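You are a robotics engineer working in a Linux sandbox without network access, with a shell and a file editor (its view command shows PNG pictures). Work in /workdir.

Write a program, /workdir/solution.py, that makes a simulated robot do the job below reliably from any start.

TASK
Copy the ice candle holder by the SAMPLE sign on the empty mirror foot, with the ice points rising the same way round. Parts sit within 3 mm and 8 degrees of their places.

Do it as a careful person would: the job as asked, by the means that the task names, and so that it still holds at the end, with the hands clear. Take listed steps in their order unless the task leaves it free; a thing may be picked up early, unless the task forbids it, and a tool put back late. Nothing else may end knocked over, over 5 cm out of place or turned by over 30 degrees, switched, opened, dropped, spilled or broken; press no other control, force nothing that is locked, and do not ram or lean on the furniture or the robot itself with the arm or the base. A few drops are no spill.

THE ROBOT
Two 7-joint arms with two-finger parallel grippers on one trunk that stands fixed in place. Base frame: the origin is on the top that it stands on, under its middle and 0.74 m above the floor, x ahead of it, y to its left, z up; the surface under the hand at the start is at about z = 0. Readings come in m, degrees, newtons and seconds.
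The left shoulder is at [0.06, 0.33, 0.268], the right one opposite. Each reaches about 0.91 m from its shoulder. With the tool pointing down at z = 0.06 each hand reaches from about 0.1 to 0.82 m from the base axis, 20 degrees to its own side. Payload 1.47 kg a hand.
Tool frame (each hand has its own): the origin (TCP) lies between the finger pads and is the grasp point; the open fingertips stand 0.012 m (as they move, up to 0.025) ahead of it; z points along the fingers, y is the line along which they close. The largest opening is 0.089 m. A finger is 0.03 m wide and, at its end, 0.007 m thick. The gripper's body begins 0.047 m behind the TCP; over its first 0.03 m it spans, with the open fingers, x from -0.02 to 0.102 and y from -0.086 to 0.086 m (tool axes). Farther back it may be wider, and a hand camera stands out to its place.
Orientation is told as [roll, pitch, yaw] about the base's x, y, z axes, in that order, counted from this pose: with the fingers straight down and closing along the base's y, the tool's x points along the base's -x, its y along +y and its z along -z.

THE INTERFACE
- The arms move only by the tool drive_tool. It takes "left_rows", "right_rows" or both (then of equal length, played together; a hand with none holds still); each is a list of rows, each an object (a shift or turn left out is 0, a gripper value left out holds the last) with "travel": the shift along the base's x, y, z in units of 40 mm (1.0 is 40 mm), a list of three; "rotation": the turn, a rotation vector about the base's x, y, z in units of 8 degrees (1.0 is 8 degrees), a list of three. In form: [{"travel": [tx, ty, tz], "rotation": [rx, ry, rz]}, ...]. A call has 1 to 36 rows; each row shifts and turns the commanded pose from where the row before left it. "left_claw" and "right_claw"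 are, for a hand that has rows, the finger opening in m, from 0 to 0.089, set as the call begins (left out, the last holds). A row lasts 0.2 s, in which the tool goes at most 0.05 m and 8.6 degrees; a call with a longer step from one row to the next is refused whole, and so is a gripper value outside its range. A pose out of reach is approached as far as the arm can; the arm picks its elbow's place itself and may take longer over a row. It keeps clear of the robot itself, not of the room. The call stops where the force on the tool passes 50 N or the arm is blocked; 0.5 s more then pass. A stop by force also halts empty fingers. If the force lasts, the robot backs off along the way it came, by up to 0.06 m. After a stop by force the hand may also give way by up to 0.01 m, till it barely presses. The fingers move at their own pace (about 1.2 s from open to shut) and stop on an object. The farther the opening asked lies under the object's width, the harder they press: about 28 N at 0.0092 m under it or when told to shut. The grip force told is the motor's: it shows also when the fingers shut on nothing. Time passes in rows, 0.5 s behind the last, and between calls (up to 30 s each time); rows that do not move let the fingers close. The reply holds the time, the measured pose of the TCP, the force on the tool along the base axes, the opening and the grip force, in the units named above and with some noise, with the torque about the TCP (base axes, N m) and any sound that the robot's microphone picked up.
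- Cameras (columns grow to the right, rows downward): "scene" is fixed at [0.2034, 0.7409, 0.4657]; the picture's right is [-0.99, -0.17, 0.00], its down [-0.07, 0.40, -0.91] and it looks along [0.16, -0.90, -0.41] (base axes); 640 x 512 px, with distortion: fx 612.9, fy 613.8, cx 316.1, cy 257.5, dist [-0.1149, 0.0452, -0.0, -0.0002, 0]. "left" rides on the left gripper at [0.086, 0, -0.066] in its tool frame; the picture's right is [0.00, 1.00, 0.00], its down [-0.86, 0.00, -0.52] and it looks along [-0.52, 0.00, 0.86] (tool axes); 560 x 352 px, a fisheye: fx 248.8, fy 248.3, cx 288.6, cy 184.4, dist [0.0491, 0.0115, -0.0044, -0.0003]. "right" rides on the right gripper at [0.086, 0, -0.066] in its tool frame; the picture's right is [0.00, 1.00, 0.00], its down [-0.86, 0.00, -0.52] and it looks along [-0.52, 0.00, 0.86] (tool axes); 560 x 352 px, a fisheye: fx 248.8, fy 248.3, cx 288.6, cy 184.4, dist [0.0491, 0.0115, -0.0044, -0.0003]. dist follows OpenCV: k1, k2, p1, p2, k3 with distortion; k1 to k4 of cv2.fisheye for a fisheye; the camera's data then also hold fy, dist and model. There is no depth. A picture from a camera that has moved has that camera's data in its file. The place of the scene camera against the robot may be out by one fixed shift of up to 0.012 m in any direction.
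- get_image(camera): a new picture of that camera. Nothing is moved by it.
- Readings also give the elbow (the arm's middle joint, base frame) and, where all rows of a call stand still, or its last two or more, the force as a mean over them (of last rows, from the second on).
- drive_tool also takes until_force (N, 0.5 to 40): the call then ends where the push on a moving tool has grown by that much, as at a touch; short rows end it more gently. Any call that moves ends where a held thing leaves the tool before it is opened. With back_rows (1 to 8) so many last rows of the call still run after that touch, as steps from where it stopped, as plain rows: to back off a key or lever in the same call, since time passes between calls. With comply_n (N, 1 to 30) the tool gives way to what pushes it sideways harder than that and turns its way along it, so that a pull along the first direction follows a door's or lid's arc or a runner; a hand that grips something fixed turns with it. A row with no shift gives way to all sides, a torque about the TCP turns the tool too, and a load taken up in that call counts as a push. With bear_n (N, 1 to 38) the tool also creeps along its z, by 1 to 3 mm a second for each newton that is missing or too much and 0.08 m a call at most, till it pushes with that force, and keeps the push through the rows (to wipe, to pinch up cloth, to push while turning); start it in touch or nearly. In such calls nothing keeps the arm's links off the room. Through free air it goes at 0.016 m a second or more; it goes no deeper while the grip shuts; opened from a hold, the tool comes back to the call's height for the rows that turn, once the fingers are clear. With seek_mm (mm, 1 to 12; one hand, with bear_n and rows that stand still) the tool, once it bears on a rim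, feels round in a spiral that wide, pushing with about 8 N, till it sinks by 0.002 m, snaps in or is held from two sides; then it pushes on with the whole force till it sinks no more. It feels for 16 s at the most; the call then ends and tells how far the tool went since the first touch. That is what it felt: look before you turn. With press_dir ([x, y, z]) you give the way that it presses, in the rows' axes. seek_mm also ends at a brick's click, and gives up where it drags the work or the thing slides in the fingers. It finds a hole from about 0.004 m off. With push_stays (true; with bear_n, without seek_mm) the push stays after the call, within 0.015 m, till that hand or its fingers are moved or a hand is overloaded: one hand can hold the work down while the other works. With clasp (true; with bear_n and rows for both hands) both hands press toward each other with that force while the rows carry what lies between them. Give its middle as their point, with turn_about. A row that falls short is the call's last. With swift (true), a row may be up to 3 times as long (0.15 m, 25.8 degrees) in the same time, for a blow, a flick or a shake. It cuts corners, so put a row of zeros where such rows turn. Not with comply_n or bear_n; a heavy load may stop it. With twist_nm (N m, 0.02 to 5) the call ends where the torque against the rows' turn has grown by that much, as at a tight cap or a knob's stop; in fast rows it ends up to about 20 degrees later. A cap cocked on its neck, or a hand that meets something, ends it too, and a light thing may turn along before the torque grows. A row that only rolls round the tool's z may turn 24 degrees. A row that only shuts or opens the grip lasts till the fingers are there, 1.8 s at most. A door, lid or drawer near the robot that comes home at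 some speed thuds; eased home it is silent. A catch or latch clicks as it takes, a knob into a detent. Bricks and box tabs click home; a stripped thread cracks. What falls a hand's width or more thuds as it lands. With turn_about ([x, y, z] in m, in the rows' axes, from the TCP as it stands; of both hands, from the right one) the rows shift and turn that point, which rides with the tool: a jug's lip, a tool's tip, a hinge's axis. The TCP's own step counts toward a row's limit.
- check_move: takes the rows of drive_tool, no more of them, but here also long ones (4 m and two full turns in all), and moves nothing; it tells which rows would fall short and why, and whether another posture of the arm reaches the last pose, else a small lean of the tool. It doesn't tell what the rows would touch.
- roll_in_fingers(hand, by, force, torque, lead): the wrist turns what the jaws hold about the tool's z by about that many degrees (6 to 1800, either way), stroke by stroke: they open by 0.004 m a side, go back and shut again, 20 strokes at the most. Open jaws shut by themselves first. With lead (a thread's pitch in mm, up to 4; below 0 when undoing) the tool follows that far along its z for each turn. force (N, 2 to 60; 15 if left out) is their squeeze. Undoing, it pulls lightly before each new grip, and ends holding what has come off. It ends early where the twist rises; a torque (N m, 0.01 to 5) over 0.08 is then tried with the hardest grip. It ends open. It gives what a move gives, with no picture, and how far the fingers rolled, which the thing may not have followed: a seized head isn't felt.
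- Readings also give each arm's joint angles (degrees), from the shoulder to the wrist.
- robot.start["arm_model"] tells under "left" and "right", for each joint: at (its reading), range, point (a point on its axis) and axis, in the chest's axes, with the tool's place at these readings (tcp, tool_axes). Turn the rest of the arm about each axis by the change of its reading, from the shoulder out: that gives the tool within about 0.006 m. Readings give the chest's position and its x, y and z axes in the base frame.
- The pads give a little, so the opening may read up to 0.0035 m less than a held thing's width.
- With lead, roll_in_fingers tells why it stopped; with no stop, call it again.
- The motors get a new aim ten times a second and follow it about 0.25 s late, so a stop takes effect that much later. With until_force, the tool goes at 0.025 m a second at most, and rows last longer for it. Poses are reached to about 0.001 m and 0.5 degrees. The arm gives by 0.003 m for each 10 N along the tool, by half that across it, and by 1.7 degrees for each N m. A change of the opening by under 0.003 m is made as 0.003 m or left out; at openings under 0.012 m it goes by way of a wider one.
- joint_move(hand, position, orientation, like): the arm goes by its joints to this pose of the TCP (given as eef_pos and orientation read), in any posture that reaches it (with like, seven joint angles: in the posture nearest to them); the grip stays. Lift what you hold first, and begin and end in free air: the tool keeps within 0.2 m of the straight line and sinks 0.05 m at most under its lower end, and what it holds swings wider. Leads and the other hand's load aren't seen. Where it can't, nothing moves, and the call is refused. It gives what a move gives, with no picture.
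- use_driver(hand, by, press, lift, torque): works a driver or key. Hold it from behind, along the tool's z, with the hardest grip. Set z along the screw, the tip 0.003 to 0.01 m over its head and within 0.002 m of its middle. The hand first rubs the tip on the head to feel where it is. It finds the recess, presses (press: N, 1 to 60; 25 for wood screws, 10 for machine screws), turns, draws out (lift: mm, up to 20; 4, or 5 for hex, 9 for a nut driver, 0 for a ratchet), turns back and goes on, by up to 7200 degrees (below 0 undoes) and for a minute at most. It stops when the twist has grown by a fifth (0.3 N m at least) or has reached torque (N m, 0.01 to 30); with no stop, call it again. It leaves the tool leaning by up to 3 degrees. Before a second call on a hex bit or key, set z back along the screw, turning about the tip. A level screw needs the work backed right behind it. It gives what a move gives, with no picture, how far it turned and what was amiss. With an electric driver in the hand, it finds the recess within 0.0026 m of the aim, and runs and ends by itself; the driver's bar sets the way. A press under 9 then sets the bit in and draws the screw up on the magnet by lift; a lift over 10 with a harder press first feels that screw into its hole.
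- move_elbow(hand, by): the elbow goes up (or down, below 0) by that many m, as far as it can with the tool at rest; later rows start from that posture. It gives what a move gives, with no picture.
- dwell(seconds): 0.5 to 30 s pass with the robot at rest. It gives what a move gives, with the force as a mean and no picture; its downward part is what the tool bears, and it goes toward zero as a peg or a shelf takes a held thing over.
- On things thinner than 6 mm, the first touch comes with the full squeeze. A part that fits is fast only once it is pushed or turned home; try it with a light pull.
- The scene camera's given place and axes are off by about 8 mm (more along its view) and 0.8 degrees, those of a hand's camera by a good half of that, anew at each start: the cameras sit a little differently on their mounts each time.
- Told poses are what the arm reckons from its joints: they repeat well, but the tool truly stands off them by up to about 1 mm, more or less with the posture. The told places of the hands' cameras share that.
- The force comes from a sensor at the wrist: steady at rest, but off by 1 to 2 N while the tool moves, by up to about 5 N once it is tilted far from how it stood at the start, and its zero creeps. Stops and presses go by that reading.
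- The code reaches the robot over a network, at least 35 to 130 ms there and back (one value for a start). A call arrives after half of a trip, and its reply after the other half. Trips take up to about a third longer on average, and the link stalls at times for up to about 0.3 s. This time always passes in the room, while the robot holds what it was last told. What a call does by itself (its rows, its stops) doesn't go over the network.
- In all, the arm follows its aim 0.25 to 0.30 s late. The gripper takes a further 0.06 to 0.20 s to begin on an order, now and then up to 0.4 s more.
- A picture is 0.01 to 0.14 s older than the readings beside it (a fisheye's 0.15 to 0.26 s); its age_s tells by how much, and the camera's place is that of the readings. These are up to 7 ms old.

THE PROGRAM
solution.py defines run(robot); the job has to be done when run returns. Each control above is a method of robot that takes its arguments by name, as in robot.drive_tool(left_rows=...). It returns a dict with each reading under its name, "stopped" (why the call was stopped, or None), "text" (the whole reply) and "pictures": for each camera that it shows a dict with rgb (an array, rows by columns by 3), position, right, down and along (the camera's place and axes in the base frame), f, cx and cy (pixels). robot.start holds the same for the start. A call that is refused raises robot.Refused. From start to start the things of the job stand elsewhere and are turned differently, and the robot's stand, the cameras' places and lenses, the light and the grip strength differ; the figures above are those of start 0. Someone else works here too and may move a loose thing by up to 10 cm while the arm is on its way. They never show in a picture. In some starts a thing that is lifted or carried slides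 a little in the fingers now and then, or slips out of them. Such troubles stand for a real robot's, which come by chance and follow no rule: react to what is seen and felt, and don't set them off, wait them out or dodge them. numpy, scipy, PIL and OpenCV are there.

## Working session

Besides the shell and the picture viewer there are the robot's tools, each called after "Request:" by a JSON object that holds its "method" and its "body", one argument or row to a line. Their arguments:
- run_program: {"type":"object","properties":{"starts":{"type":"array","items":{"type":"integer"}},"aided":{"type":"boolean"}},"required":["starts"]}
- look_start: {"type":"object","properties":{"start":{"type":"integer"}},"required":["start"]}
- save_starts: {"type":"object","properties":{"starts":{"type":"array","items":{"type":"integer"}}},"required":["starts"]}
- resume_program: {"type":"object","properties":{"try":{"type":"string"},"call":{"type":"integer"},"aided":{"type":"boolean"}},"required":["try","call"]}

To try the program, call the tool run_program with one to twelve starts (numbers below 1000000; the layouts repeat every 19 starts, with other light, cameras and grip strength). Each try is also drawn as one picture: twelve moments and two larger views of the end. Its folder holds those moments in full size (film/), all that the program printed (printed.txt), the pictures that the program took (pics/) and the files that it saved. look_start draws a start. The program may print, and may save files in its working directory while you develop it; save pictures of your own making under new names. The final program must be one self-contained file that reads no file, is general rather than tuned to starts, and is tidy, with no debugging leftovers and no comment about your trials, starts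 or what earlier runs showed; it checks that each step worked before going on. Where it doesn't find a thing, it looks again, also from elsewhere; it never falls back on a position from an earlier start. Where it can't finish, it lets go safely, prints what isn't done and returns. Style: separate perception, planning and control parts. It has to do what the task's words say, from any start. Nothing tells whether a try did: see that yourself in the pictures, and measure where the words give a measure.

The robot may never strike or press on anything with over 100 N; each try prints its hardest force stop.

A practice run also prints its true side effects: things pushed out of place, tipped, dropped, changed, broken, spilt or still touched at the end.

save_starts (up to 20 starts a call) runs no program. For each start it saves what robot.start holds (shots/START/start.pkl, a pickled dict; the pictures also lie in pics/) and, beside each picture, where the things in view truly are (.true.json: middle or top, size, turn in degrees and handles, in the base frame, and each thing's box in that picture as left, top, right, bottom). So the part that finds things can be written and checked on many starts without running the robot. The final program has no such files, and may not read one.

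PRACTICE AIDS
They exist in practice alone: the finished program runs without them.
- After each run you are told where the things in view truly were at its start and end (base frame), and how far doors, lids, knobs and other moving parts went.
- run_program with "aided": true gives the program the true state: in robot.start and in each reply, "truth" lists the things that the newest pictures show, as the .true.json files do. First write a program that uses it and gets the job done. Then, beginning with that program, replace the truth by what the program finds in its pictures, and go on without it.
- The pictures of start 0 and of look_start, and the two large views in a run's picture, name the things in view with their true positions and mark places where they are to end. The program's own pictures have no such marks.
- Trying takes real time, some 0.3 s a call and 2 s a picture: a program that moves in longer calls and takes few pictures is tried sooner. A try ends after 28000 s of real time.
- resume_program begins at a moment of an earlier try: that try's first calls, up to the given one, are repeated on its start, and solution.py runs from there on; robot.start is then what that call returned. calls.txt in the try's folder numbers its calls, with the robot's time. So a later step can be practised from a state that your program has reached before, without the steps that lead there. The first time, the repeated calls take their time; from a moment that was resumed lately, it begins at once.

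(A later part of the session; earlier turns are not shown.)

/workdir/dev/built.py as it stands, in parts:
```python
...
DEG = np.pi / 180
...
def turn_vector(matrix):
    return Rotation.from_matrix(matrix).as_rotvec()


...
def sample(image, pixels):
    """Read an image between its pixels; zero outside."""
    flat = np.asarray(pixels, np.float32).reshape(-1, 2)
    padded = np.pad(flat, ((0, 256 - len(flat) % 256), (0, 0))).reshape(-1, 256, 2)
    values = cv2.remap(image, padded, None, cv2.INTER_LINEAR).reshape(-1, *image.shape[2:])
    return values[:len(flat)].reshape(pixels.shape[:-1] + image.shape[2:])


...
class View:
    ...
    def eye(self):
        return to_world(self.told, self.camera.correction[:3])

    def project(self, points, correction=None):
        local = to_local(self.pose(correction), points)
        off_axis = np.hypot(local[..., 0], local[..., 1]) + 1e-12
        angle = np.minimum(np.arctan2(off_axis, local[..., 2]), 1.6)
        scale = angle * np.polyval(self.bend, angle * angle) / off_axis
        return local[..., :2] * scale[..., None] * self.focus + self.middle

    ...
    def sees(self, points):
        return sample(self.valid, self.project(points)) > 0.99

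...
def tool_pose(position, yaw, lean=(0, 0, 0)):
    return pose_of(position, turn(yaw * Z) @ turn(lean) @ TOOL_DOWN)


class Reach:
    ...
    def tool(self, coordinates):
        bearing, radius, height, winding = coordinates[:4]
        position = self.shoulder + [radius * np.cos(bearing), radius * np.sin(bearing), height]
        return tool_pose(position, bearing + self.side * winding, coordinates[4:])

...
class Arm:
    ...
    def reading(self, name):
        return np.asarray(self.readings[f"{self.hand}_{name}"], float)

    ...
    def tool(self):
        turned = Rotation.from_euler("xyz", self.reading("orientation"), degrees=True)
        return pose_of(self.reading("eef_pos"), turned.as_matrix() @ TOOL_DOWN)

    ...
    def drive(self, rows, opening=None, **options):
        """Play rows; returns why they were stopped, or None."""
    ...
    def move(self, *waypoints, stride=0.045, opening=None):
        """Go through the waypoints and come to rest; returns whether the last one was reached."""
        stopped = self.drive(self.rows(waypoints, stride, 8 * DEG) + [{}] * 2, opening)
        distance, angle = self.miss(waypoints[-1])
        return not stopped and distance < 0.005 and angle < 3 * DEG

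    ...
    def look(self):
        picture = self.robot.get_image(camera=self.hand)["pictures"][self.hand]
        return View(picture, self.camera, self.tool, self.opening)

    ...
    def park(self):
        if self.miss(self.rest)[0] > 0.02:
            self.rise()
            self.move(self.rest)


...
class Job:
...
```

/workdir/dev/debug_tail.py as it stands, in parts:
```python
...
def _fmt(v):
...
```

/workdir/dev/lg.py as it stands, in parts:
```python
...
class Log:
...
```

```bash
cd /workdir; cat src/40_control.py src/50_job.py; cat dev/mk.sh dev/debug_tail.py dev/lib.py dev/lg.py dev/data.py
```

```text
# ======================================================================================
# Control
# ======================================================================================

class Arm:
    """One arm with its gripper and its camera."""

    def __init__(self, robot, readings, hand):
        self.robot, self.readings, self.hand = robot, readings, hand
        shoulder = np.add(robot.start["chest position"], robot.start["arm_model"][hand]["point"][0])
        self.reach = Reach(shoulder, SIDE[hand])
        self.camera = Camera()
        self.rest = self.reach.tool([SIDE[hand] * 50 * DEG, 0.32, 0.3, np.pi, 0, 0, 0])

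    def reading(self, name):
        return np.asarray(self.readings[f"{self.hand}_{name}"], float)

    @property
    def tool(self):
        turned = Rotation.from_euler("xyz", self.reading("orientation"), degrees=True)
        return pose_of(self.reading("eef_pos"), turned.as_matrix() @ TOOL_DOWN)

    @property
    def opening(self):
        return float(self.reading("grip_width"))

    def miss(self, target):
        """How far the tool is from a pose: distance and angle."""
        error = inverse(target) @ self.tool
        return np.linalg.norm(error[:3, 3]), np.linalg.norm(turn_vector(error[:3, :3]))

    def rows(self, waypoints, stride, sweep):
        poses = self.reach.path(self.tool, self.reading("joint angles")[6] * DEG, waypoints, stride, sweep)
        return [{"travel": ((b - a)[:3, 3] / 0.04).tolist(),
                 "rotation": (turn_vector(b[:3, :3] @ a[:3, :3].T) / (8 * DEG)).tolist()}
                for a, b in zip(poses, poses[1:])]

    def drive(self, rows, opening=None, **options):
        """Play rows; returns why they were stopped, or None."""
        if opening is not None:
            options[f"{self.hand}_claw"] = float(np.clip(opening, 0, WIDEST))
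        for first in range(0, len(rows), 36):
            reply = self.robot.drive_tool(**{f"{self.hand}_rows": rows[first:first + 36]}, **options)
            self.readings.update(reply)
            if reply["stopped"]:
                note("stopped", reply["stopped"], self.reading("wrist_force"), self.reading("wrist_torque"))
                return reply["stopped"]
        return None

    def can_follow(self, waypoints):
        rows = self.rows(waypoints, 0.12, 35 * DEG)
        try:
            text = self.robot.check_move(**{f"{self.hand}_rows": rows})["text"]
            if "fall short" in text:
                note("check", self.hand, len(rows), text[:130])
            return "fall short" not in text
        except self.robot.Refused:
            return False

    def move(self, *waypoints, stride=0.045, opening=None):
        """Go through the waypoints and come to rest; returns whether the last one was reached."""
        stopped = self.drive(self.rows(waypoints, stride, 8 * DEG) + [{}] * 2, opening)
        distance, angle = self.miss(waypoints[-1])
        return not stopped and distance < 0.005 and angle < 3 * DEG

    def align(self, target):
        """Take out the small error that is left after a move."""
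        for _ in range(4):
            distance, angle = self.miss(target)
            if distance < 0.0004 and angle < 0.25 * DEG:
                break
            self.move(target, stride=0.01)
        note("align", _, np.array(self.miss(target)) * [1000, 1 / DEG])

    def feel(self, target, stride, force):
        """Go to a pose unless the hand or its load touches something; returns whether it did."""
        return bool(self.drive(self.rows([target], stride, 2 * DEG) + [{}] * 2, until_force=force))

    def set_opening(self, opening):
        self.drive([{}] * 3, opening)
        for _ in range(4):
            before = self.opening
            self.drive([{}])
            if abs(self.opening - before) < 0.0005:
                break

    def look(self):
        picture = self.robot.get_image(camera=self.hand)["pictures"][self.hand]
        return View(picture, self.camera, self.tool, self.opening)

    def rise(self):
        target = raised(self.tool, self.opening)
        if self.miss(target)[0] > 0.003:
            self.move(target, stride=0.02)

    def park(self):
        if self.miss(self.rest)[0] > 0.02:
            self.rise()
            self.move(self.rest)


# ======================================================================================
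# The job
# ======================================================================================

LOOKOUTS = ((0.22, 0.12, 10), (0.20, 0.03, 80), (0.38, 0.0, 90), (0.34, 0.25, 110),
            (0.32, 0.14, 180), (0.52, 0.14, 190), (0.35, 0.37, 250))


class Job:
    def __init__(self, robot):
        readings = dict(robot.start)
        self.arms = {hand: Arm(robot, readings, hand) for hand in HANDS}
        self.reaches = {hand: arm.reach for hand, arm in self.arms.items()}
        self.scene = Scene([np.zeros(3)] + [reach.shoulder for reach in self.reaches.values()])
        self.hand = "left"

    def take_turn(self, hand):
        self.arms[OTHER[hand]].park()
        self.hand = hand
        return self.arms[hand]

    def survey(self):
        views = []
        for hand in (OTHER[self.hand], self.hand):
            arm, side, own = self.take_turn(hand), SIDE[hand], []
            arm.rise()
            for x, y, yaw in LOOKOUTS:
                arm.move(tool_pose([x, side * y, 0.3], side * yaw * DEG, 15 * DEG * Y) @ pose_of([-0.086, 0, 0.066]),
                         opening=WIDEST)
                own.append(arm.look())
            arm.camera.learn_tints(own)
            views += own
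        self.scene.board = calibrate(views, find_board(views))
        hull = Hull(views)
        self.scene.find_fixtures(hull)
        self.scene.find_parts(hull)

    def choose(self, part):
        purposes = ("seat", "stand") if tilt_of(part.pose) < 40 * DEG else ("stand", "lay")
        for purpose in purposes:
            transfers = plan_transfers(self.scene, part, purpose, self.reaches, {self.hand: 0, OTHER[self.hand]: 0.3})
            note("plans", part.name, purpose, len(transfers))
            reachable, checks = {}, 0
            for transfer in transfers:
                key = transfer.hand, np.round(transfer.grasp.pose[:3, :3], 2).tobytes()
                if reachable.get(key, 4) <= 0:
                    continue
                arm = self.take_turn(transfer.hand)
                if arm.can_follow(transfer.waypoints()):
                    return transfer
                if key not in reachable:
                    reachable[key] = 4 * arm.can_follow(transfer.waypoints()[:2])
                reachable[key] -= 1
                checks += 1
                if checks == 40:
                    break
        raise Trouble(f"no way to take the {part.name}")

    def pick(self, transfer):
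        part, grasp, arm = transfer.part, transfer.grasp, self.arms[transfer.hand]
        above = transfer.waypoints()[0]
        views = []
        eye = to_world(above, [0.086, 0, -0.066])
        for sideways in (0.04, -0.04):
            lookout = shifted(above, (part.centre - eye + sideways * above[:3, 1]) * [1, 1, 0])
            if arm.can_follow([lookout, above]):
                arm.move(lookout, opening=WIDEST)
                views.append(arm.look())
                break
        arm.move(above, opening=grasp.opening)
        if not views:
            views.append(arm.look())
        self.relocate(part, views)
        tool = part.pose @ grasp.pose
        tips = to_world(tool, hand_corners(grasp.opening)[:16])[:, 2].min()
        rise = (part.surface[:, 2].max() + 0.006 - tips) * Z
        arm.move(shifted(tool, rise), stride=0.02)
        views.append(arm.look())
        self.relocate(part, views)
        tool = part.pose @ grasp.pose
        arm.align(shifted(tool, rise))
        if arm.feel(tool, 0.004, 4):
            raise Trouble("touched on the way down")
        arm.align(tool)
        held = inverse(arm.tool) @ part.pose
        arm.set_opening(grasp.width - 0.011)
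        note("grip", arm.opening, grasp.width, arm.reading("grip_force"), arm.reading("wrist_force"), arm.reading("wrist_torque"))
        held = pose_of(held[:3, 3] * [1, 0, 1], grasp.pose[:3, :3].T)
        self.in_hand(part, held, arm)
        return held

    def in_hand(self, part, held, arm):
        view = arm.look()
        view.held = (part.name, held)
        fit = locate_in_hand(part, held, view)
        now = inverse(view.tool) @ fit.pose
        note("in hand", (now - held)[:3, 3] * 1000, turn_vector(now[:3, :3] @ held[:3, :3].T) / DEG, fit.agreement, arm.opening)
        return view

    def relocate(self, part, views):
        pose = locate_closely(part, views, self.scene.others(part))
        if pose is None:
            raise Trouble(f"the {part.name} is not where it was")
        spin = yaw_of(inverse(part.pose) @ pose)
        part.pose = pose @ upright((0, 0, 0), wrap(spin, SIXTH) * part.is_point - spin)
        note("relocated", part)

    def place(self, transfer, held):
        part, grasp, arm, scene = transfer.part, transfer.grasp, self.arms[transfer.hand], self.scene
        _, _, lifted, over, _ = transfer.waypoints()
        part.pose = None
        arm.move(lifted, stride=0.02)
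        self.in_hand(part, held, arm)
        arm.move(over, stride=0.03)
        views = [self.in_hand(part, held, arm)]
        goal, depth = transfer.goal, part.seat_depth * transfer.final
        on_foot = inverse(scene.foot.pose) @ goal
        arm.move(shifted(goal @ inverse(held), (depth + 0.012) * Z), stride=0.02)
        views.append(self.in_hand(part, held, arm))
        if arm.opening < grasp.width - 0.006:
            raise Trouble("lost")
        if transfer.final:
            load = Thing(part.name, part.shape, part.colour, views[-1].tool @ held)
            fit = fit_foot(scene.foot, scene.foot.pose, views[-1:], scene.others(part) + [load])
            note("foot", (fit.pose - scene.foot.pose)[:3, 3] * 1000, yaw_of(inverse(scene.foot.pose) @ fit.pose) / DEG, fit.agreement, fit.spread[:3] * 1000)
            scene.move_foot(fit.pose)
            goal = fit.pose @ on_foot
        tool = goal @ inverse(held)
        arm.align(shifted(tool, (depth + 0.003) * Z))
        touched = arm.feel(shifted(tool, -0.003 * Z), 0.001, 3)
        note("down", touched, (arm.tool - tool)[:3, 3] * 1000, arm.reading("wrist_force"), arm.reading("wrist_torque"))
        arm.set_opening(grasp.width + RELEASE_GAP)
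        arm.rise()
        part.pose, part.seated = goal, transfer.final
        arm.look()
        note("placed", part)

    def build(self):
        self.survey()
        scene = self.scene
        for part in (*scene.points[:4], scene.cup, scene.light, *scene.points[4:]):
            try:
                while not part.seated:
                    transfer = self.choose(part)
                    note("transfer", transfer)
                    self.place(transfer, self.pick(transfer))
            except Trouble as trouble:
                print("TROUBLE", trouble)
                self.arms[self.hand].rise()
        self.arms[self.hand].park()


def run(robot):
    Job(robot).build()
cd /workdir; cat src/[0-9]*.py dev/debug_tail.py $1 > solution.py; python3 -c "import solution"


# ---- development hooks ----
import pickle, time, traceback
_LOG = {"views": [], "truth": {}, "job": None, "t0": time.time()}
def _true(part):
    for t in _LOG["truth"].values():
        if part.is_point and "ice point" in t["name"] and abs(t["size"][2] - part.shape.length) < .002: return t
        if not part.is_point and part.name in t["name"]: return t
def _fmt(v):
    if isinstance(v, Thing):
        t = _true(v)
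        if v.pose is None: return v.name + " nowhere"
        return f"{v.name} at {_fmt(v.centre*1000)} tilt {tilt_of(v.pose)/DEG:.1f}" + (f" | err {_fmt((v.centre - t['centre'])*1000)} true tilt {t['tilt']}" + (f" yawerr {wrap(yaw_of(v.pose)/DEG - t['yaw'], 60):.0f}" if v.is_point and t['tilt'] < 10 else "") if t else "")
    if isinstance(v, Transfer):
        w = v.waypoints(); d = lambda p: f"{_fmt(p[:3,3]*1000)} yaw {split_turn(p)[0]/DEG:.0f} lean {_fmt(split_turn(p)[1][:2]/DEG)}"
        return f"{v.part.name} {v.hand} final {v.final} cost {v.cost:.2f} open {v.grasp.opening:.3f} len {held_length(v.part.shape, v.grasp.pose, v.grasp.width):.3f} pick {d(w[1])} place {d(w[-1])}"
    if isinstance(v, np.ndarray): return "[" + " ".join(("%.2f" if abs(x) < 1 else "%.1f") % x for x in v.ravel()) + "]"
    if isinstance(v, (float, np.floating)): return "%.4g" % v
    return str(v)
def note(*values):
    print("%5.0f v%d" % (_LOG["job"].arms["left"].readings["clock"], len(_LOG["views"]) - 1), *map(_fmt, values), flush=True)
class _Spy:
    def __init__(self, robot): self._r = robot
    def __getattr__(self, name):
        f = getattr(self._r, name)
        if name not in ("get_image", "drive_tool", "dwell", "joint_move"): return f
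        def call(**k):
            r = f(**k)
            for t in r.get("truth") or []: _LOG["truth"][t["name"], tuple(t.get("size", ()))] = t
            if name == "get_image": _LOG["pic"] = dict(r["pictures"][k["camera"]], cam=k["camera"])
            for line in r["text"].split("\n"):
                if "sound" in line or "heard" in line: note("SOUND", line)
            return r
        return call
_look = Arm.look
def _spy_look(self):
    v = _look(self); sc = _LOG["job"].scene
    rec = dict(pic=_LOG["pic"], tool=v.tool, opening=v.opening, truth=list(_LOG["truth"].values()), foot=sc.foot.pose,
               parts={p.name: (p.pose, p.seated) for p in sc.parts}, clock=self.readings["clock"], view=v)
    _LOG["views"].append(rec)
    for old in _LOG["views"][:-3]:
        if "view" in old: old["held"] = getattr(old.pop("view"), "held", None)
    return v
Arm.look = _spy_look
_init = Job.__init__
def _spy_init(self, robot):
    _init(self, robot); _LOG["job"] = self
Job.__init__ = _spy_init
_run = run
def run(robot):
    try: _run(_Spy(robot))
    except Exception: print("CRASH", traceback.format_exc())
    job = _LOG["job"]
    for old in _LOG["views"]:
        if "view" in old: old["held"] = getattr(old.pop("view"), "held", None)
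    sc = job.scene
    pickle.dump(dict(views=_LOG["views"], cams={h: vars(a.camera) for h, a in job.arms.items()}, sample=sc.sample, seats={p.name: p.seat for p in sc.parts},
                     blocks={k: b and (b.pose, b.size) for k, b in [("board", sc.board), ("stand", sc.stand), ("sign", sc.sign)] + list(enumerate(sc.racks))}), open("log.pkl", "wb"))
    print("\n" * 30 + "real %.0f s, %d pictures" % (time.time() - _LOG["t0"], len(_LOG["views"])))
import glob,sys,types
src=''.join(open(f).read() for f in sorted(glob.glob('/workdir/src/[0-9]*.py')))
open('/workdir/dev/built.py','w').write(src)
from built import *
import pickle,time
from data import *
from mont import mont
def tool_of(r,h): return pose_of(r[h+'_eef_pos'],Rotation.from_euler('xyz',r[h+'_orientation'],degrees=True).as_matrix()@TOOL_DOWN)
COLS=[np.array(c) for c in ((0.06,0.33),(0.06,-0.33),(0,0))]
def draw(view,things,crop=None,scale=4,half=50):
    im=np.clip(view.rgb[...,::-1],0,255).astype(np.uint8)
    if crop is not None:
        c=view.project(np.array(crop)); o=np.round(c-half); size=(2*half*scale,)*2
    else: o=np.zeros(2); size=(im.shape[1]*scale,im.shape[0]*scale)
    M=np.array([[scale,0,-o[0]*scale],[0,scale,-o[1]*scale]],float)
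    im=cv2.warpAffine(im,M,size,flags=cv2.INTER_CUBIC)
    for k,(shape,pose) in enumerate(things):
        e=shape.edges
        f=np.einsum("nfk,nk->nf", e.normals, unit(to_local(pose, view.eye) - e.middle))
        sh=((f.min(1)<=0)&(f.max(1)>0))|((f.min(1)>0)&(e.kind!=SMOOTH))
        for t in (-.5,.5):
            for q in (view.project(to_world(pose,e.middle[sh]+t*e.half[sh]))-o)*scale: cv2.circle(im,tuple(np.int32(np.round(q*8))),8,[(0,0,255),(0,255,0),(0,255,255)][k%3],-1,cv2.LINE_AA,3)
    return im
def terr(part,T):
    t=tget(T,'ice point',part.shape.length) if part.is_point else tget(T,{'candle cup':'cup','tea light':'tea light','mirror foot':'foot'}[part.name])
    return t,np.round((part.centre-t['centre'])*1000,1)
from lib import *
np.set_printoptions(suppress=True,linewidth=200,precision=2)
class Log:
    def __init__(s,d):
        s.d=pickle.load(open(glob.glob(f'/workdir/runs/{d}/log.pkl')[0],'rb')); s.cams={}; s.R=s.d['views']; s.c={}
        for h in HANDS: s.cams[h]=Camera(); vars(s.cams[h]).update(s.d['cams'][h])
    def __getitem__(s,i):
        if i not in s.c:
            r=s.R[i]; s.c[i]=View(r['pic'],s.cams[r['pic']['cam']],r['tool'],r['opening'])
        return s.c[i]
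    def scene(s,i):
        sc=Scene(COLS); r=s.R[i]; b={k:v and Block(*v) for k,v in s.d['blocks'].items()}
        sc.board,sc.stand,sc.sign=b['board'],b['stand'],b['sign']; sc.racks=[b[k] for k in (0,1) if k in b]
        sc.foot.pose=r['foot']; sc.sample=s.d['sample']
        for p in sc.parts: p.pose,p.seated=r['parts'][p.name]; p.seat=s.d['seats'][p.name]
        sc.sample_parts=[Thing("sample",p.shape,p.colour,sc.sample@p.seat) for p in sc.parts]+[Thing("sample",sc.foot.shape,"clear",sc.sample)]
        return sc
if __name__=='__main__':
    L=Log(sys.argv[1]); ims=[]
    for i in map(int,sys.argv[2:]):
        sc=L.scene(i); th=[(p.shape,p.pose) for p in sc.parts+[sc.foot] if p.pose is not None]
        h=L.R[i].get('held')
        if h: th.append(([p for p in sc.parts if p.name==h[0]][0].shape,L[i].tool@h[1]))
        ims.append(draw(L[i],th,scale=2))
    mont(ims,'/workdir/v/a.png',2,0.75)
import pickle,json,glob,numpy as np
def truth(s):
    seen={}
    for c in ['scene','left','right']:
        for t in json.load(open(f'/workdir/shots/{s%19}/pics/000_{c}.true.json'))['things']: seen[(t['name'],tuple(t['size']))]=t
    return list(seen.values())
def tget(T,name,L=None): return [t for t in T if name in t['name'] and (L is None or abs(t['size'][2]-L)<.002)][0]
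```

```bash
cd /workdir; ls runs/005_start0; grep -v '^$' runs/005_start0/printed.txt | grep -v " check " | cut -c1-220 | head -120; sed -n 60,110p runs/005_start0/calls.txt | cut -c1-260
```

```text
calls.txt
film
film.png
log.pkl
pics
printed.txt
solution.py
   48 v13 plans 42 mm clear ice point seat 276
   48 v13 transfer 42 mm clear ice point left final True cost 1.31 open 0.038 len 0.013 pick [267.0 192.4 54.9] yaw 63 lean [0.00 0.00] place [313.1 46.7 60.1] yaw 55 lean [-0.00 0.00]
   65 v14 close 42 mm clear ice point 1 0.6017 [0.32 0.25 0.40]
   65 v14 relocated 42 mm clear ice point at [268.1 192.8 33.6] tilt 0.0 | err [1.1 0.76 0.59] true tilt 0 yawerr -4
   67 v15 close 42 mm clear ice point 0.9921 0.5201 [0.17 0.20 0.32]
   67 v15 relocated 42 mm clear ice point at [267.7 192.7 33.7] tilt 0.0 | err [0.73 0.66 0.73] true tilt 0 yawerr -1
   72 v15 align 3 [1.0 0.63]
   79 v15 align 3 [0.52 0.38]
   82 v15 grip 0.0199 0.02 [27.5] [0.00 -0.10 -0.20] [0.01 0.00 0.01]
   82 v16 in hand [-0.59 -0.07 -0.28] [0.00 -0.58 0.00] 0.2759 0.0199
   84 v17 in hand [0.51 -0.14 0.47] [0.02 -0.46 0.00] 0.4707 0.0199
   87 v18 in hand [0.58 -0.06 0.41] [0.01 -0.34 -0.00] 0.4102 0.0199
   89 v19 in hand [0.63 -0.16 0.46] [0.01 -0.30 -0.00] 0.3729 0.0199
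   89 v19 foot [0.08 -0.55 0.94] 0.2042 0.5385 [0.16 0.16 0.33]
   94 v19 align 3 [0.67 0.19]
   95 v19 stopped stopped in row 5 (left hand): the force on the tool changed by as much as was asked; the commanded pose now lies on the row's line, as far along as the tool got [0.20 0.20 -0.20] [0.00 0.03 0.01]
   95 v19 down True [-0.56 0.30 10.0] [0.20 0.20 -0.20] [0.00 0.03 0.01]
  100 v20 placed 42 mm clear ice point at [313.1 46.1 40.0] tilt 0.0 | err [0.09 -0.94 0.00] true tilt 0 yawerr -0
  100 v20 plans 54 mm teal ice point seat 790
  106 v20 transfer 54 mm teal ice point right final True cost 1.57 open 0.038 len 0.017 pick [226.2 236.2 58.7] yaw -141 lean [0.00 0.00] place [356.6 66.3 69.0] yaw 175 lean [0.00 0.00]
  114 v21 close 54 mm teal ice point 0.9975 0.5781 [0.21 0.28 0.40]
  114 v21 relocated 54 mm teal ice point at [226.2 234.7 35.7] tilt 0.0 | err [1.2 -0.29 0.70] true tilt 0 yawerr -1
  116 v22 close 54 mm teal ice point 0.9926 0.5677 [0.17 0.16 0.29]
  116 v22 relocated 54 mm teal ice point at [226.0 234.9 36.4] tilt 0.0 | err [1.0 -0.07 1.4] true tilt 0 yawerr 0
  119 v22 align 3 [0.17 0.21]
  127 v22 align 3 [0.65 0.51]
  129 v22 grip 0.0199 0.02 [27.6] [0.10 0.40 0.10] [-0.06 0.01 0.00]
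  129 v23 in hand [0.60 0.62 -0.38] [0.03 0.28 -0.00] 0.5682 0.0199
  132 v24 in hand [-0.03 0.59 -0.28] [0.08 -0.29 0.01] 0.4789 0.0199
  135 v25 in hand [0.16 0.63 -0.26] [0.04 -0.13 0.01] 0.4879 0.0199
  137 v26 in hand [0.11 0.36 -0.07] [0.03 0.16 -0.00] 0.399 0.0199
  137 v26 foot [-0.56 0.05 -0.00] -0.2977 0.766 [0.16 0.14 0.30]
  142 v26 align 3 [0.80 0.16]
  144 v26 stopped stopped in row 6 (right hand): the force on the tool changed by as much as was asked; the commanded pose now lies on the row's line, as far along as the tool got [-0.50 0.20 0.10] [-0.03 0.00 0.00]
  144 v26 down True [-0.14 0.97 8.4] [-0.50 0.20 0.10] [-0.03 0.00 0.00]
  148 v27 placed 54 mm teal ice point at [356.3 66.3 46.0] tilt 0.0 | err [0.31 -0.69 -0.00] true tilt 0 yawerr -0
  148 v27 plans 66 mm clear ice point seat 686
  148 v27 transfer 66 mm clear ice point right final True cost 0.80 open 0.038 len 0.017 pick [230.0 -143.3 70.7] yaw -143 lean [0.00 0.00] place [395.4 38.5 81.0] yaw -125 lean [0.00 0.00]
  153 v28 close 66 mm clear ice point 0.9945 0.7035 [0.19 0.26 0.39]
  153 v28 relocated 66 mm clear ice point at [230.6 -144.0 41.8] tilt 0.0 | err [0.63 -1.0 0.77] true tilt 0 yawerr -2
  154 v29 close 66 mm clear ice point 0.9669 0.6735 [0.13 0.16 0.29]
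  154 v29 relocated 66 mm clear ice point at [230.5 -143.6 41.9] tilt 0.0 | err [0.54 -0.63 0.87] true tilt 0 yawerr 2
  159 v29 align 3 [0.68 0.51]
  167 v29 align 3 [0.66 0.25]
  170 v29 grip 0.0199 0.02 [28.3] [-0.30 0.40 -0.10] [-0.08 -0.03 0.01]
  170 v30 in hand [0.86 0.77 -0.33] [0.01 0.73 0.01] 0.231 0.0199
  172 v31 in hand [0.62 0.74 -0.47] [0.03 0.21 0.01] 0.4486 0.0199
  175 v32 in hand [0.43 0.82 -0.36] [0.05 0.38 0.01] 0.3392 0.0199
  177 v33 in hand [0.65 0.79 -0.39] [0.01 0.55 0.01] 0.4411 0.0199
  177 v33 foot [0.73 -0.44 -0.36] 0.4044 0.7937 [0.26 0.24 0.59]
  182 v33 align 3 [0.85 0.25]
  184 v33 stopped stopped in row 8 (right hand): the force on the tool changed by as much as was asked; the commanded pose now lies on the row's line, as far along as the tool got [-0.70 0.00 0.10] [-0.03 -0.01 0.01]
  184 v33 down True [-0.39 0.74 8.9] [-0.70 0.00 0.10] [-0.03 -0.01 0.01]
  188 v34 placed 66 mm clear ice point at [396.0 38.4 51.6] tilt 0.0 | err [0.03 -0.60 -0.36] true tilt 0 yawerr 0
  188 v34 plans 78 mm teal ice point stand 348
  188 v34 transfer 78 mm teal ice point right final False cost 0.90 open 0.041 len 0.018 pick [165.4 127.8 31.6] yaw 17 lean [-2.2 -29.9] place [225.5 37.8 47.5] yaw -120 lean [0.00 60.0]
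  199 v35 close 78 mm teal ice point 0 0 [2.0 2.0 2.0]
TROUBLE the 78 mm teal ice point is not where it was
  199 v35 plans candle cup seat 2496
  199 v35 transfer candle cup right final True cost 0.98 open 0.063 len 0.013 pick [468.2 -132.3 79.9] yaw -125 lean [0.00 0.00] place [352.5 18.1 91.0] yaw -125 lean [0.00 0.00]
  206 v36 close candle cup 0.4874 1 [0.15 0.14 0.35]
  206 v36 relocated candle cup at [468.7 -132.6 40.1] tilt 0.0 | err [0.67 -0.62 1.1] true tilt 0
  207 v37 close candle cup 0.5383 0.6668 [0.10 0.12 0.18]
  207 v37 relocated candle cup at [468.6 -132.4 39.9] tilt 0.0 | err [0.57 -0.44 0.91] true tilt 0
  212 v37 align 3 [0.92 0.15]
  219 v37 align 3 [1.0 0.59]
  221 v37 grip 0.046 0.045 [27.8] [-0.30 0.40 0.10] [-0.04 0.01 0.01]
  221 v38 in hand [1.0 0.14 0.17] [0.07 0.68 -0.00] 0.6038 0.046
  224 v39 in hand [1.8 -0.40 -0.37] [0.01 0.77 -0.00] 0.557 0.046
  226 v40 in hand [0.93 -0.17 -0.24] [-0.02 -0.45 -0.00] 0.3828 0.046
  228 v41 in hand [1.9 0.06 -0.38] [0.07 1.1 -0.00] 0.5181 0.046
  228 v41 foot [-0.16 0.29 -0.60] -0.5092 0.543 [0.22 0.18 0.50]
  233 v41 align 3 [0.75 0.27]
  237 v41 stopped stopped in row 17 (right hand): the force on the tool changed by as much as was asked; the commanded pose now lies on the row's line, as far along as the tool got [-0.10 -0.10 0.20] [0.00 0.01 0.01]
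  237 v41 down True [-0.07 0.45 2.1] [-0.10 -0.10 0.20] [0.00 0.01 0.01]
  241 v42 placed candle cup at [352.4 18.4 49.5] tilt 0.0 | err [0.38 -0.63 -0.46] true tilt 0
  241 v42 plans tea light seat 0
  241 v42 plans tea light stand 6244
  241 v42 transfer tea light right final False cost 0.59 open 0.056 len 0.013 pick [417.8 -246.6 38.0] yaw 165 lean [0.00 0.00] place [416.0 -244.0 37.1] yaw 180 lean [0.00 0.00]
  247 v43 close tea light 0.9072 0.3 [0.22 0.28 0.39]
TROUBLE the tea light is not where it was
  247 v43 plans 90 mm clear ice point seat 782
  247 v43 transfer 90 mm clear ice point right final True cost 1.60 open 0.038 len 0.022 pick [272.5 -224.7 92.3] yaw 146 lean [-0.00 -15.0] place [351.4 -37.3 97.6] yaw 115 lean [-0.00 -15.0]
  252 v44 close 90 mm clear ice point 0 0 [2.0 2.0 0.40]
TROUBLE the 90 mm clear ice point is not where it was
  252 v44 plans 102 mm teal ice point seat 1306
  252 v44 transfer 102 mm teal ice point right final True cost 0.41 open 0.038 len 0.022 pick [276.9 -99.1 105.6] yaw -63 lean [0.00 0.00] place [308.7 -1.6 111.0] yaw -65 lean [0.00 -0.00]
  259 v45 close 102 mm teal ice point 0.9302 0.6225 [0.16 0.21 0.38]
  259 v45 relocated 102 mm teal ice point at [276.6 -99.7 63.6] tilt 0.0 | err [0.61 0.31 0.65] true tilt 0 yawerr -1
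  260 v46 close 102 mm teal ice point 0.8699 0.6327 [0.11 0.14 0.26]
  260 v46 relocated 102 mm teal ice point at [276.9 -99.6 64.2] tilt 0.0 | err [0.86 0.36 1.2] true tilt 0 yawerr -1
  265 v46 align 3 [0.62 0.23]
  273 v46 align 3 [0.36 0.33]
  276 v46 grip 0.0199 0.02 [27.7] [0.10 0.20 -0.60] [-0.02 0.02 0.00]
  276 v47 in hand [-0.12 0.16 -0.31] [0.29 -0.30 0.02] 0.5326 0.0199
  278 v48 in hand [-0.17 0.11 -0.14] [0.23 -0.33 0.02] 0.5675 0.0199
  280 v49 in hand [-0.02 0.14 -0.27] [0.22 -0.20 0.02] 0.6304 0.0199
  282 v50 in hand [-0.05 0.18 -0.05] [0.24 -0.21 0.02] 0.663 0.0199
  282 v50 foot [0.54 -0.09 -0.01] -0.09891 0.6045 [0.20 0.22 0.72]
  287 v50 align 3 [0.93 0.27]
  290 v50 stopped stopped in row 14 (right hand): the force on the tool changed by as much as was asked; the commanded pose now lies on the row's line, as far along as the tool got [0.30 0.40 -0.10] [0.03 0.02 0.01]
  290 v50 down True [0.11 0.43 1.6] [0.30 0.40 -0.10] [0.03 0.02 0.01]
  294 v51 placed 102 mm teal ice point at [309.2 -1.6 69.0] tilt 0.0 | err [0.21 -0.57 -0.97] true tilt 0 yawerr 0
real 299 s, 52 pictures
60 95.4 s drive_tool
61 97.0 s drive_tool
62 97.8 s drive_tool
63 99.7 s drive_tool
64 99.8 s get_image
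65 105.9 s drive_tool
66 105.9 s check_move
67 106.0 s check_move
68 106.0 s check_move
69 106.1 s check_move
70 112.1 s drive_tool
71 112.1 s get_image
72 113.8 s drive_tool
73 115.6 s drive_tool
74 115.6 s get_image
75 117.0 s drive_tool
76 118.1 s drive_tool
77 119.3 s drive_tool
78 122.1 s drive_tool
79 123.3 s drive_tool
80 124.5 s drive_tool
81 125.7 s drive_tool
82 126.9 s drive_tool
83 128.6 s drive_tool
84 129.4 s drive_tool
85 129.5 s get_image
86 131.9 s drive_tool
87 132.0 s get_image
88 134.6 s drive_tool
89 134.7 s get_image
90 136.9 s drive_tool
91 136.9 s get_image
92 138.2 s drive_tool
93 139.3 s drive_tool
94 140.5 s drive_tool
95 141.7 s drive_tool
96 143.5 s drive_tool
97 145.1 s drive_tool
98 145.9 s drive_tool
99 147.9 s drive_tool
100 147.9 s get_image
101 148.5 s check_move
102 148.5 s check_move
103 151.1 s drive_tool
104 151.1 s get_image
105 152.8 s drive_tool
106 154.4 s drive_tool
107 154.4 s get_image
108 155.8 s drive_tool
109 156.9 s drive_tool
110 158.1 s drive_tool
```

View /workdir/start0/pics/000_scene.png

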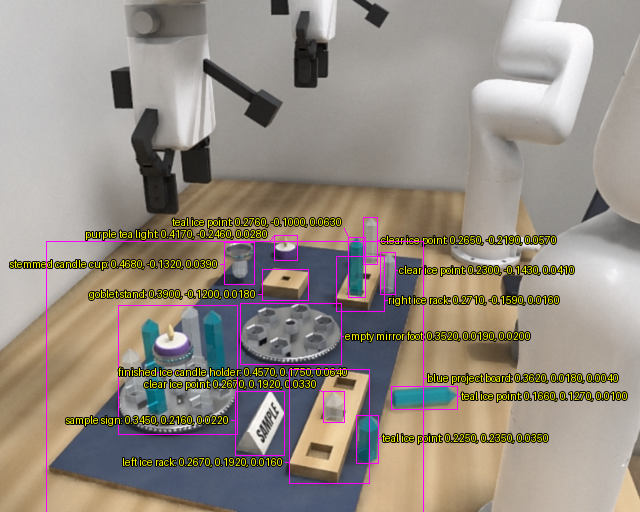

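```bash
cd /workdir; cat > dev/x1.py <<'EOF'


def _exp(robot):
    job = Job(robot); arm = job.arms["right"]; job.arms["left"].park()
    T = tool_pose([0.36, -0.05, 0.22], -120*DEG)
    arm.move(T)
    def show(tag, pic=False):
        e = arm.tool
        s = ""
        if pic:
            v = arm.look(); s = " cam " + _fmt((v.tool - T)[:3, 3]*1000) + _fmt(turn_vector(v.tool[:3,:3] @ T[:3,:3].T)/DEG)
        print(tag, _fmt((e - T)[:3, 3]*1000), _fmt(turn_vector(e[:3,:3] @ T[:3,:3].T)/DEG), _fmt(arm.reading("joint angles")), s)
    show("arrive", True)
    print(arm.readings["text"])
    for i in range(3):
        arm.drive([{}]*2); show("zero", True)
    for ax in range(3):
        for sgn in (1, -1):
            for i in range(5):
                t = [0,0,0]; t[ax] = sgn*0.0003/0.04
                arm.drive([{"travel": t}, {}]); show(f"ax{ax} {sgn*0.3}", i == 4)
    for ax in range(3):
        for sgn in (1, -1):
            t = np.zeros(3); t[ax] = sgn*0.01/0.04
            arm.drive([{"travel": t.tolist()}, {}, {}, {"travel": (-t).tolist()}, {}, {}]); show(f"out and back ax{ax} {sgn}", True)
    for i in range(3):
        t = np.array([0, 0, 0.01/0.04])
        arm.drive([{"travel": t.tolist()}, {}, {}] + [{"travel": (-t/10).tolist()}]*10 + [{}]); show(f"up and slowly back", True)
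_run = _exp
EOF
sh dev/mk.sh dev/x1.py
```

```text
(no output)
```

Request:
{"method": "run_program", "body": {
  "starts": [0],
  "aided": true
}}

```text
start 0: the program ran to its end; ended at 66 s after 63 calls; force stops 0; side effects: none; picture: runs/006_start0/film.png
truly, at the start (base frame, m): empty mirror foot middle [0.352, 0.019, 0.02], turned -95.0 degrees; stemmed candle cup middle [0.468, -0.132, 0.039], turned -71.0 degrees; purple tea light middle [0.417, -0.246, 0.028], turned 95.0 degrees; clear ice point middle [0.267, 0.192, 0.033], turned -95.0 degrees; teal ice point middle [0.225, 0.235, 0.035], turned -48.0 degrees; clear ice point middle [0.23, -0.143, 0.041], turned 133.0 degrees; teal ice point middle [0.166, 0.127, 0.01], turned 82.0 degrees; clear ice point middle [0.265, -0.219, 0.057], turned -95.0 degrees; teal ice point middle [0.276, -0.1, 0.063], turned -95.0 degrees; finished ice candle holder middle [0.457, 0.175, 0.064], turned -95.0 degrees; sample sign middle [0.345, 0.216, 0.022], turned -95.0 degrees; left ice rack middle [0.267, 0.192, 0.016], turned -95.0 degrees; blue project board middle [0.362, 0.018, 0.004], turned -95.0 degrees; goblet stand middle [0.39, -0.12, 0.018], turned -95.0 degrees; right ice rack middle [0.271, -0.159, 0.016], turned -95.0 degrees
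truly, at the end (base frame, m): empty mirror foot middle [0.352, 0.019, 0.02], turned -95.0 degrees; stemmed candle cup middle [0.468, -0.132, 0.039], turned -71.0 degrees; purple tea light middle [0.417, -0.246, 0.028], turned 95.0 degrees; clear ice point middle [0.267, 0.192, 0.033], turned -95.0 degrees; teal ice point middle [0.225, 0.235, 0.035], turned -48.0 degrees; clear ice point middle [0.23, -0.143, 0.041], turned 133.0 degrees; teal ice point middle [0.166, 0.127, 0.01], turned 82.0 degrees; clear ice point middle [0.265, -0.219, 0.057], turned -95.0 degrees; teal ice point middle [0.276, -0.1, 0.063], turned -95.0 degrees; goblet stand middle [0.39, -0.12, 0.018], turned -95.0 degrees; blue project board middle [0.362, 0.018, 0.004], turned -95.0 degrees; right ice rack middle [0.271, -0.159, 0.016], turned -95.0 degrees; finished ice candle holder middle [0.457, 0.175, 0.064], turned -95.0 degrees; red tape gun middle [0.162, 0.699, 0.029], turned 10.0 degrees; left ice rack middle [0.267, 0.192, 0.016], turned -95.0 degrees; sample sign middle [0.345, 0.216, 0.022], turned -95.0 degrees
22 -0.10] [46.8 -10.4 -3.6 129.4 -0.60 61.1 -16.4] 
ax1 -0.3 [0.30 0.30 0.00] [0.01 0.22 -0.10] [46.8 -10.5 -3.7 129.5 -0.60 61.1 -16.5] 
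ax1 -0.3 [0.30 0.30 0.00] [0.01 0.22 -0.10] [46.8 -10.5 -3.7 129.5 -0.60 61.1 -16.5]  cam [0.39 0.43 -0.01][0.01 0.24 -0.09]
ax2 0.3 [0.40 0.30 0.00] [0.01 0.22 -0.10] [46.8 -10.5 -3.7 129.5 -0.60 61.1 -16.5] 
ax2 0.3 [0.40 0.30 0.00] [0.01 0.22 -0.10] [46.8 -10.5 -3.7 129.5 -0.60 61.1 -16.5] 
ax2 0.3 [-0.60 0.00 1.0] [0.01 0.22 -0.10] [46.8 -10.7 -3.6 129.6 -0.60 61.3 -16.4] 
ax2 0.3 [-0.50 0.00 1.1] [0.01 0.22 -0.10] [46.8 -10.7 -3.6 129.6 -0.60 61.2 -16.4] 
ax2 0.3 [-0.50 0.00 1.1] [0.01 0.22 -0.10] [46.8 -10.7 -3.6 129.6 -0.60 61.2 -16.4]  cam [-0.33 -0.07 1.1][0.01 0.23 -0.10]
ax2 -0.3 [-0.50 0.00 1.1] [0.01 0.22 -0.10] [46.8 -10.7 -3.6 129.6 -0.60 61.2 -16.4] 
ax2 -0.3 [-0.50 0.00 1.1] [0.01 0.22 -0.10] [46.8 -10.7 -3.6 129.6 -0.60 61.2 -16.4] 
ax2 -0.3 [-0.50 0.00 1.1] [0.01 0.22 -0.10] [46.8 -10.7 -3.6 129.6 -0.60 61.2 -16.4] 
ax2 -0.3 [-0.50 0.20 -0.10] [0.01 0.22 -0.10] [46.8 -10.6 -3.6 129.7 -0.60 61.1 -16.4] 
ax2 -0.3 [-0.40 0.20 -0.10] [0.01 0.22 -0.10] [46.8 -10.6 -3.6 129.7 -0.60 61.1 -16.4]  cam [-0.69 0.14 -0.14][0.01 0.20 -0.10]
out and back ax0 1 [-0.10 0.10 -0.10] [0.01 0.22 -0.10] [46.6 -10.6 -3.5 129.6 -0.60 61.0 -16.5]  cam [0.02 0.00 -0.31][-0.00 0.21 -0.08]
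out and back ax0 -1 [-0.20 -0.10 -0.30] [0.01 0.22 -0.10] [46.5 -10.6 -3.4 129.7 -0.50 61.0 -16.5]  cam [-0.20 -0.10 -0.57][-0.00 0.22 -0.09]
out and back ax1 1 [-0.50 -0.10 -0.50] [0.01 0.22 -0.10] [46.3 -10.6 -3.2 129.8 -0.50 61.0 -16.5]  cam [-0.40 -0.08 -0.65][0.01 0.21 -0.09]
out and back ax1 -1 [-0.40 0.00 -0.80] [0.01 0.22 -0.10] [46.2 -10.6 -3.1 129.7 -0.50 61.0 -16.5]  cam [-0.54 -0.17 -0.58][0.01 0.23 -0.11]
out and back ax2 1 [0.30 -0.30 0.20] [0.01 0.22 -0.10] [46.0 -10.6 -3.0 129.6 -0.40 61.1 -16.6]  cam [0.25 0.01 0.20][0.01 0.23 -0.11]
out and back ax2 -1 [0.20 -0.10 -0.30] [0.01 0.22 -0.10] [45.9 -10.5 -2.8 129.7 -0.40 61.0 -16.6]  cam [0.06 -0.10 -0.67][0.01 0.22 -0.11]
up and slowly back [-0.30 0.40 -0.10] [0.01 0.22 -0.10] [45.8 -10.5 -2.6 129.6 -0.40 61.0 -16.6]  cam [-0.43 0.38 -0.42][0.01 0.22 -0.10]
up and slowly back [0.20 0.20 0.20] [0.01 0.22 -0.10] [45.6 -10.5 -2.6 129.6 -0.40 61.1 -16.6]  cam [0.08 0.18 -0.17][0.00 0.23 -0.11]
up and slowly back [-0.20 0.00 -0.50] [0.01 0.22 -0.10] [45.5 -10.5 -2.4 129.7 -0.30 61.0 -16.6]  cam [-0.31 -0.01 -0.74][0.01 0.22 -0.10]






























real 40 s, 19 pictures
```

```bash
cd /workdir; grep -v '^$' runs/006_start0/printed.txt | cut -c1-170 | head -52; python3 - <<'EOF'
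import pickle
d=pickle.load(open('/workdir/runs/006_start0/log.pkl','rb'))
for r in d['views'][:6]:
    print({k:v for k,v in r['pic'].items() if k in('position','age_s','along')})
EOF
```

```text
arrive [-0.50 0.00 0.20] [0.01 0.22 -0.10] [46.8 -10.6 -3.6 129.7 -0.60 61.1 -16.4]  cam [-0.50 -0.00 0.20][0.01 0.22 -0.10]
clock: 11.2
left_eef_pos: [0.2652, 0.5755, 0.3012]
left_orientation: [0.1, -0.2, -130.0]
left_wrist_force: [0.1, -0.3, -0.4]
left_mean force: [0.03, -0.31, -0.32]
left_wrist_torque: [0.05, 0.01, 0.02]
left_grip_width: 0.0889
left_grip_force: 0.0
left_joint angles: [-26.3, -33.1, -18.3, 133.2, -10.0, 78.8, 10.1]
left_elbow: [-0.0529, 0.292, 0.5409]
right_eef_pos: [0.3595, -0.05, 0.2202]
right_orientation: [-0.2, -0.1, -120.1]
right_wrist_force: [0.0, -0.2, -0.1]
right_mean force: [0.03, -0.01, -0.12]
right_wrist_torque: [0.03, 0.01, 0.0]
right_grip_width: 0.0889
right_grip_force: 0.1
right_joint angles: [46.8, -10.6, -3.6, 129.7, -0.6, 61.1, -16.4]
right_elbow: [0.0612, -0.3341, 0.5661]
right joints allow a turn about the tool's z of: [190.0, -160.0]
chest position: [-0.0001, 0.0, 0.268]
chest axes: [[1.0, 0.0, 0.0], [0.0, 1.0, 0.0], [0.0, 0.0, 1.0]]
zero [-0.50 0.00 0.20] [0.01 0.22 -0.10] [46.8 -10.7 -3.6 129.7 -0.60 61.1 -16.4]  cam [-0.53 -0.01 0.25][0.02 0.22 -0.09]
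zero [-0.50 0.00 0.20] [0.01 0.22 -0.10] [46.8 -10.7 -3.6 129.7 -0.60 61.1 -16.4]  cam [-0.50 -0.00 0.20][0.01 0.22 -0.09]
zero [-0.50 0.00 0.20] [0.01 0.22 -0.10] [46.8 -10.7 -3.6 129.7 -0.60 61.1 -16.4]  cam [-0.50 -0.00 0.20][0.01 0.22 -0.09]
ax0 0.3 [0.50 0.10 0.20] [0.01 0.22 -0.10] [46.8 -10.5 -3.7 129.5 -0.60 61.1 -16.5] 
ax0 0.3 [0.50 0.20 0.20] [0.01 0.22 -0.10] [46.8 -10.5 -3.7 129.5 -0.60 61.1 -16.5] 
ax0 0.3 [0.50 0.20 0.20] [0.01 0.22 -0.10] [46.8 -10.5 -3.7 129.5 -0.60 61.1 -16.5] 
ax0 0.3 [0.50 0.20 0.20] [0.01 0.22 -0.10] [46.8 -10.5 -3.7 129.5 -0.60 61.1 -16.5] 
ax0 0.3 [1.5 0.20 0.00] [0.01 0.22 -0.10] [46.8 -10.3 -3.7 129.3 -0.60 61.1 -16.6]  cam [1.7 0.33 -0.13][0.03 0.22 -0.11]
ax0 -0.3 [1.4 0.30 0.00] [0.01 0.22 -0.10] [46.8 -10.3 -3.7 129.3 -0.60 61.1 -16.5] 
ax0 -0.3 [0.20 0.30 0.30] [0.01 0.22 -0.10] [46.8 -10.5 -3.7 129.5 -0.60 61.1 -16.5] 
ax0 -0.3 [0.30 0.30 0.30] [0.01 0.22 -0.10] [46.8 -10.5 -3.7 129.5 -0.60 61.1 -16.5] 
ax0 -0.3 [0.30 0.30 0.30] [0.01 0.22 -0.10] [46.8 -10.5 -3.7 129.5 -0.60 61.1 -16.5] 
ax0 -0.3 [0.30 0.30 0.30] [0.01 0.22 -0.10] [46.8 -10.5 -3.7 129.5 -0.60 61.1 -16.5]  cam [0.56 0.27 -0.07][0.01 0.22 -0.09]
ax1 0.3 [0.30 0.30 0.30] [0.01 0.22 -0.10] [46.8 -10.5 -3.7 129.5 -0.60 61.1 -16.5] 
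ax1 0.3 [0.30 0.30 0.30] [0.01 0.22 -0.10] [46.8 -10.5 -3.7 129.5 -0.60 61.1 -16.5] 
ax1 0.3 [0.20 1.3 0.10] [0.01 0.22 -0.10] [46.8 -10.4 -3.6 129.4 -0.60 61.1 -16.4] 
ax1 0.3 [0.20 1.2 0.10] [0.01 0.22 -0.10] [46.8 -10.4 -3.6 129.4 -0.60 61.1 -16.4] 
ax1 0.3 [0.20 1.2 0.10] [0.01 0.22 -0.10] [46.8 -10.4 -3.6 129.4 -0.60 61.1 -16.4]  cam [0.30 1.0 -0.12][-0.00 0.23 -0.10]
ax1 -0.3 [0.20 1.2 0.10] [0.01 0.22 -0.10] [46.8 -10.4 -3.6 129.4 -0.60 61.1 -16.4] 
ax1 -0.3 [0.20 1.2 0.10] [0.01 0.22 -0.10] [46.8 -10.4 -3.6 129.4 -0.60 61.1 -16.4] 
ax1 -0.3 [0.20 1.2 0.00] [0.01 0.22 -0.10] [46.8 -10.4 -3.6 129.4 -0.60 61.1 -16.4] 
ax1 -0.3 [0.30 0.30 0.00] [0.01 0.22 -0.10] [46.8 -10.5 -3.7 129.5 -0.60 61.1 -16.5] 
ax1 -0.3 [0.30 0.30 0.00] [0.01 0.22 -0.10] [46.8 -10.5 -3.7 129.5 -0.60 61.1 -16.5]  cam [0.39 0.43 -0.01][0.01 0.24 -0.09]
ax2 0.3 [0.40 0.30 0.00] [0.01 0.22 -0.10] [46.8 -10.5 -3.7 129.5 -0.60 61.1 -16.5] 
ax2 0.3 [0.40 0.30 0.00] [0.01 0.22 -0.10] [46.8 -10.5 -3.7 129.5 -0.60 61.1 -16.5] 
ax2 0.3 [-0.60 0.00 1.0] [0.01 0.22 -0.10] [46.8 -10.7 -3.6 129.6 -0.60 61.3 -16.4] 
ax2 0.3 [-0.50 0.00 1.1] [0.01 0.22 -0.10] [46.8 -10.7 -3.6 129.6 -0.60 61.2 -16.4] 
ax2 0.3 [-0.50 0.00 1.1] [0.01 0.22 -0.10] [46.8 -10.7 -3.6 129.6 -0.60 61.2 -16.4]  cam [-0.33 -0.07 1.1][0.01 0.23 -0.10]
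ax2 -0.3 [-0.50 0.00 1.1] [0.01 0.22 -0.10] [46.8 -10.7 -3.6 129.6 -0.60 61.2 -16.4] 
{'position': array([0.403 , 0.0251, 0.2867]), 'along': array([-0.2618, -0.4476, -0.8551]), 'age_s': 0.253}
{'position': array([0.4029, 0.0251, 0.2868]), 'along': array([-0.2616, -0.4476, -0.8551]), 'age_s': 0.247}
{'position': array([0.4029, 0.0251, 0.2868]), 'along': array([-0.2616, -0.4477, -0.8551]), 'age_s': 0.241}
{'position': array([0.4029, 0.0251, 0.2868]), 'along': array([-0.2616, -0.4477, -0.8551]), 'age_s': 0.235}
{'position': array([0.4051, 0.0254, 0.2865]), 'along': array([-0.2617, -0.4473, -0.8553]), 'age_s': 0.248}
{'position': array([0.404 , 0.0254, 0.2865]), 'along': array([-0.2616, -0.4477, -0.8551]), 'age_s': 0.241}
```

```bash
cd /workdir/dev; cat > t6.py <<'EOF'
from lg import *
L=Log(sys.argv[1]); v0=L[0]
g=lambda v: cv2.GaussianBlur(np.log(v.rgb.mean(2)+5),(0,0),1.0)
# points on the table plane
P=np.stack(np.meshgrid(np.arange(0.1,0.6,0.001),np.arange(-0.45,0.1,0.001),[0.012]),-1).reshape(-1,3)
P=P[v0.sees(P)]
g0=sample(g(v0),v0.project(P))
for i in range(len(L.R)):
    gi=g(L[i])
    f=lambda t: (ndimage.map_coordinates(gi,v0.project(P-t[:3]/1000).T[::-1],order=1)-g0+t[3])
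    r=least_squares(f,np.zeros(4),loss='soft_l1',f_scale=0.03,diff_step=None,jac=lambda t: np.stack([(f(t+e*0.3)-f(t-e*0.3))/0.6 for e in np.eye(4)],1))
    print(i,r.x[:3],(L[i].told-v0.told)[:3,3]*1000)
EOF
python3 t6.py 006_start0
```

```text
0 [0. 0. 0.] [0. 0. 0.]
1 [ 0.01 -0.09  0.03] [-0.1  0.   0.1]
2 [ 0.   -0.09  0.04] [-0.1  0.   0.1]
3 [ 0.   -0.09  0.02] [-0.1  0.   0.1]
4 [ 2.04  0.22 -0.1 ] [ 2.1  0.3 -0.2]
5 [ 0.94  0.04 -0.14] [ 1.   0.3 -0.2]
6 [ 0.76  1.07 -0.2 ] [ 0.8  1.1 -0.3]
7 [ 0.94  0.08 -0.21] [ 0.9  0.5 -0.2]
8 [-0.01 -0.03  0.83] [0.2 0.  0.9]
9 [-0.04 -0.01 -0.22] [-0.2  0.2 -0.3]
10 [ 0.5  -0.13 -0.39] [ 0.5  0.1 -0.5]
11 [ 0.67 -0.41 -0.56] [ 0.3  0.  -0.8]
12 [ 0.15 -0.31 -0.82] [ 0.1  0.  -0.9]
13 [ 0.04 -0.06 -0.9 ] [ 0.  -0.1 -0.8]
14 [ 0.79 -0.31 -0.01] [0.8 0.1 0. ]
15 [ 0.78 -0.3  -0.63] [ 0.6  0.  -0.9]
16 [ 0.2   0.23 -0.49] [ 0.1  0.5 -0.7]
17 [ 0.67 -0.03 -0.19] [ 0.6  0.3 -0.5]
18 [ 0.26 -0.19 -0.92] [ 0.2  0.1 -1.1]
```

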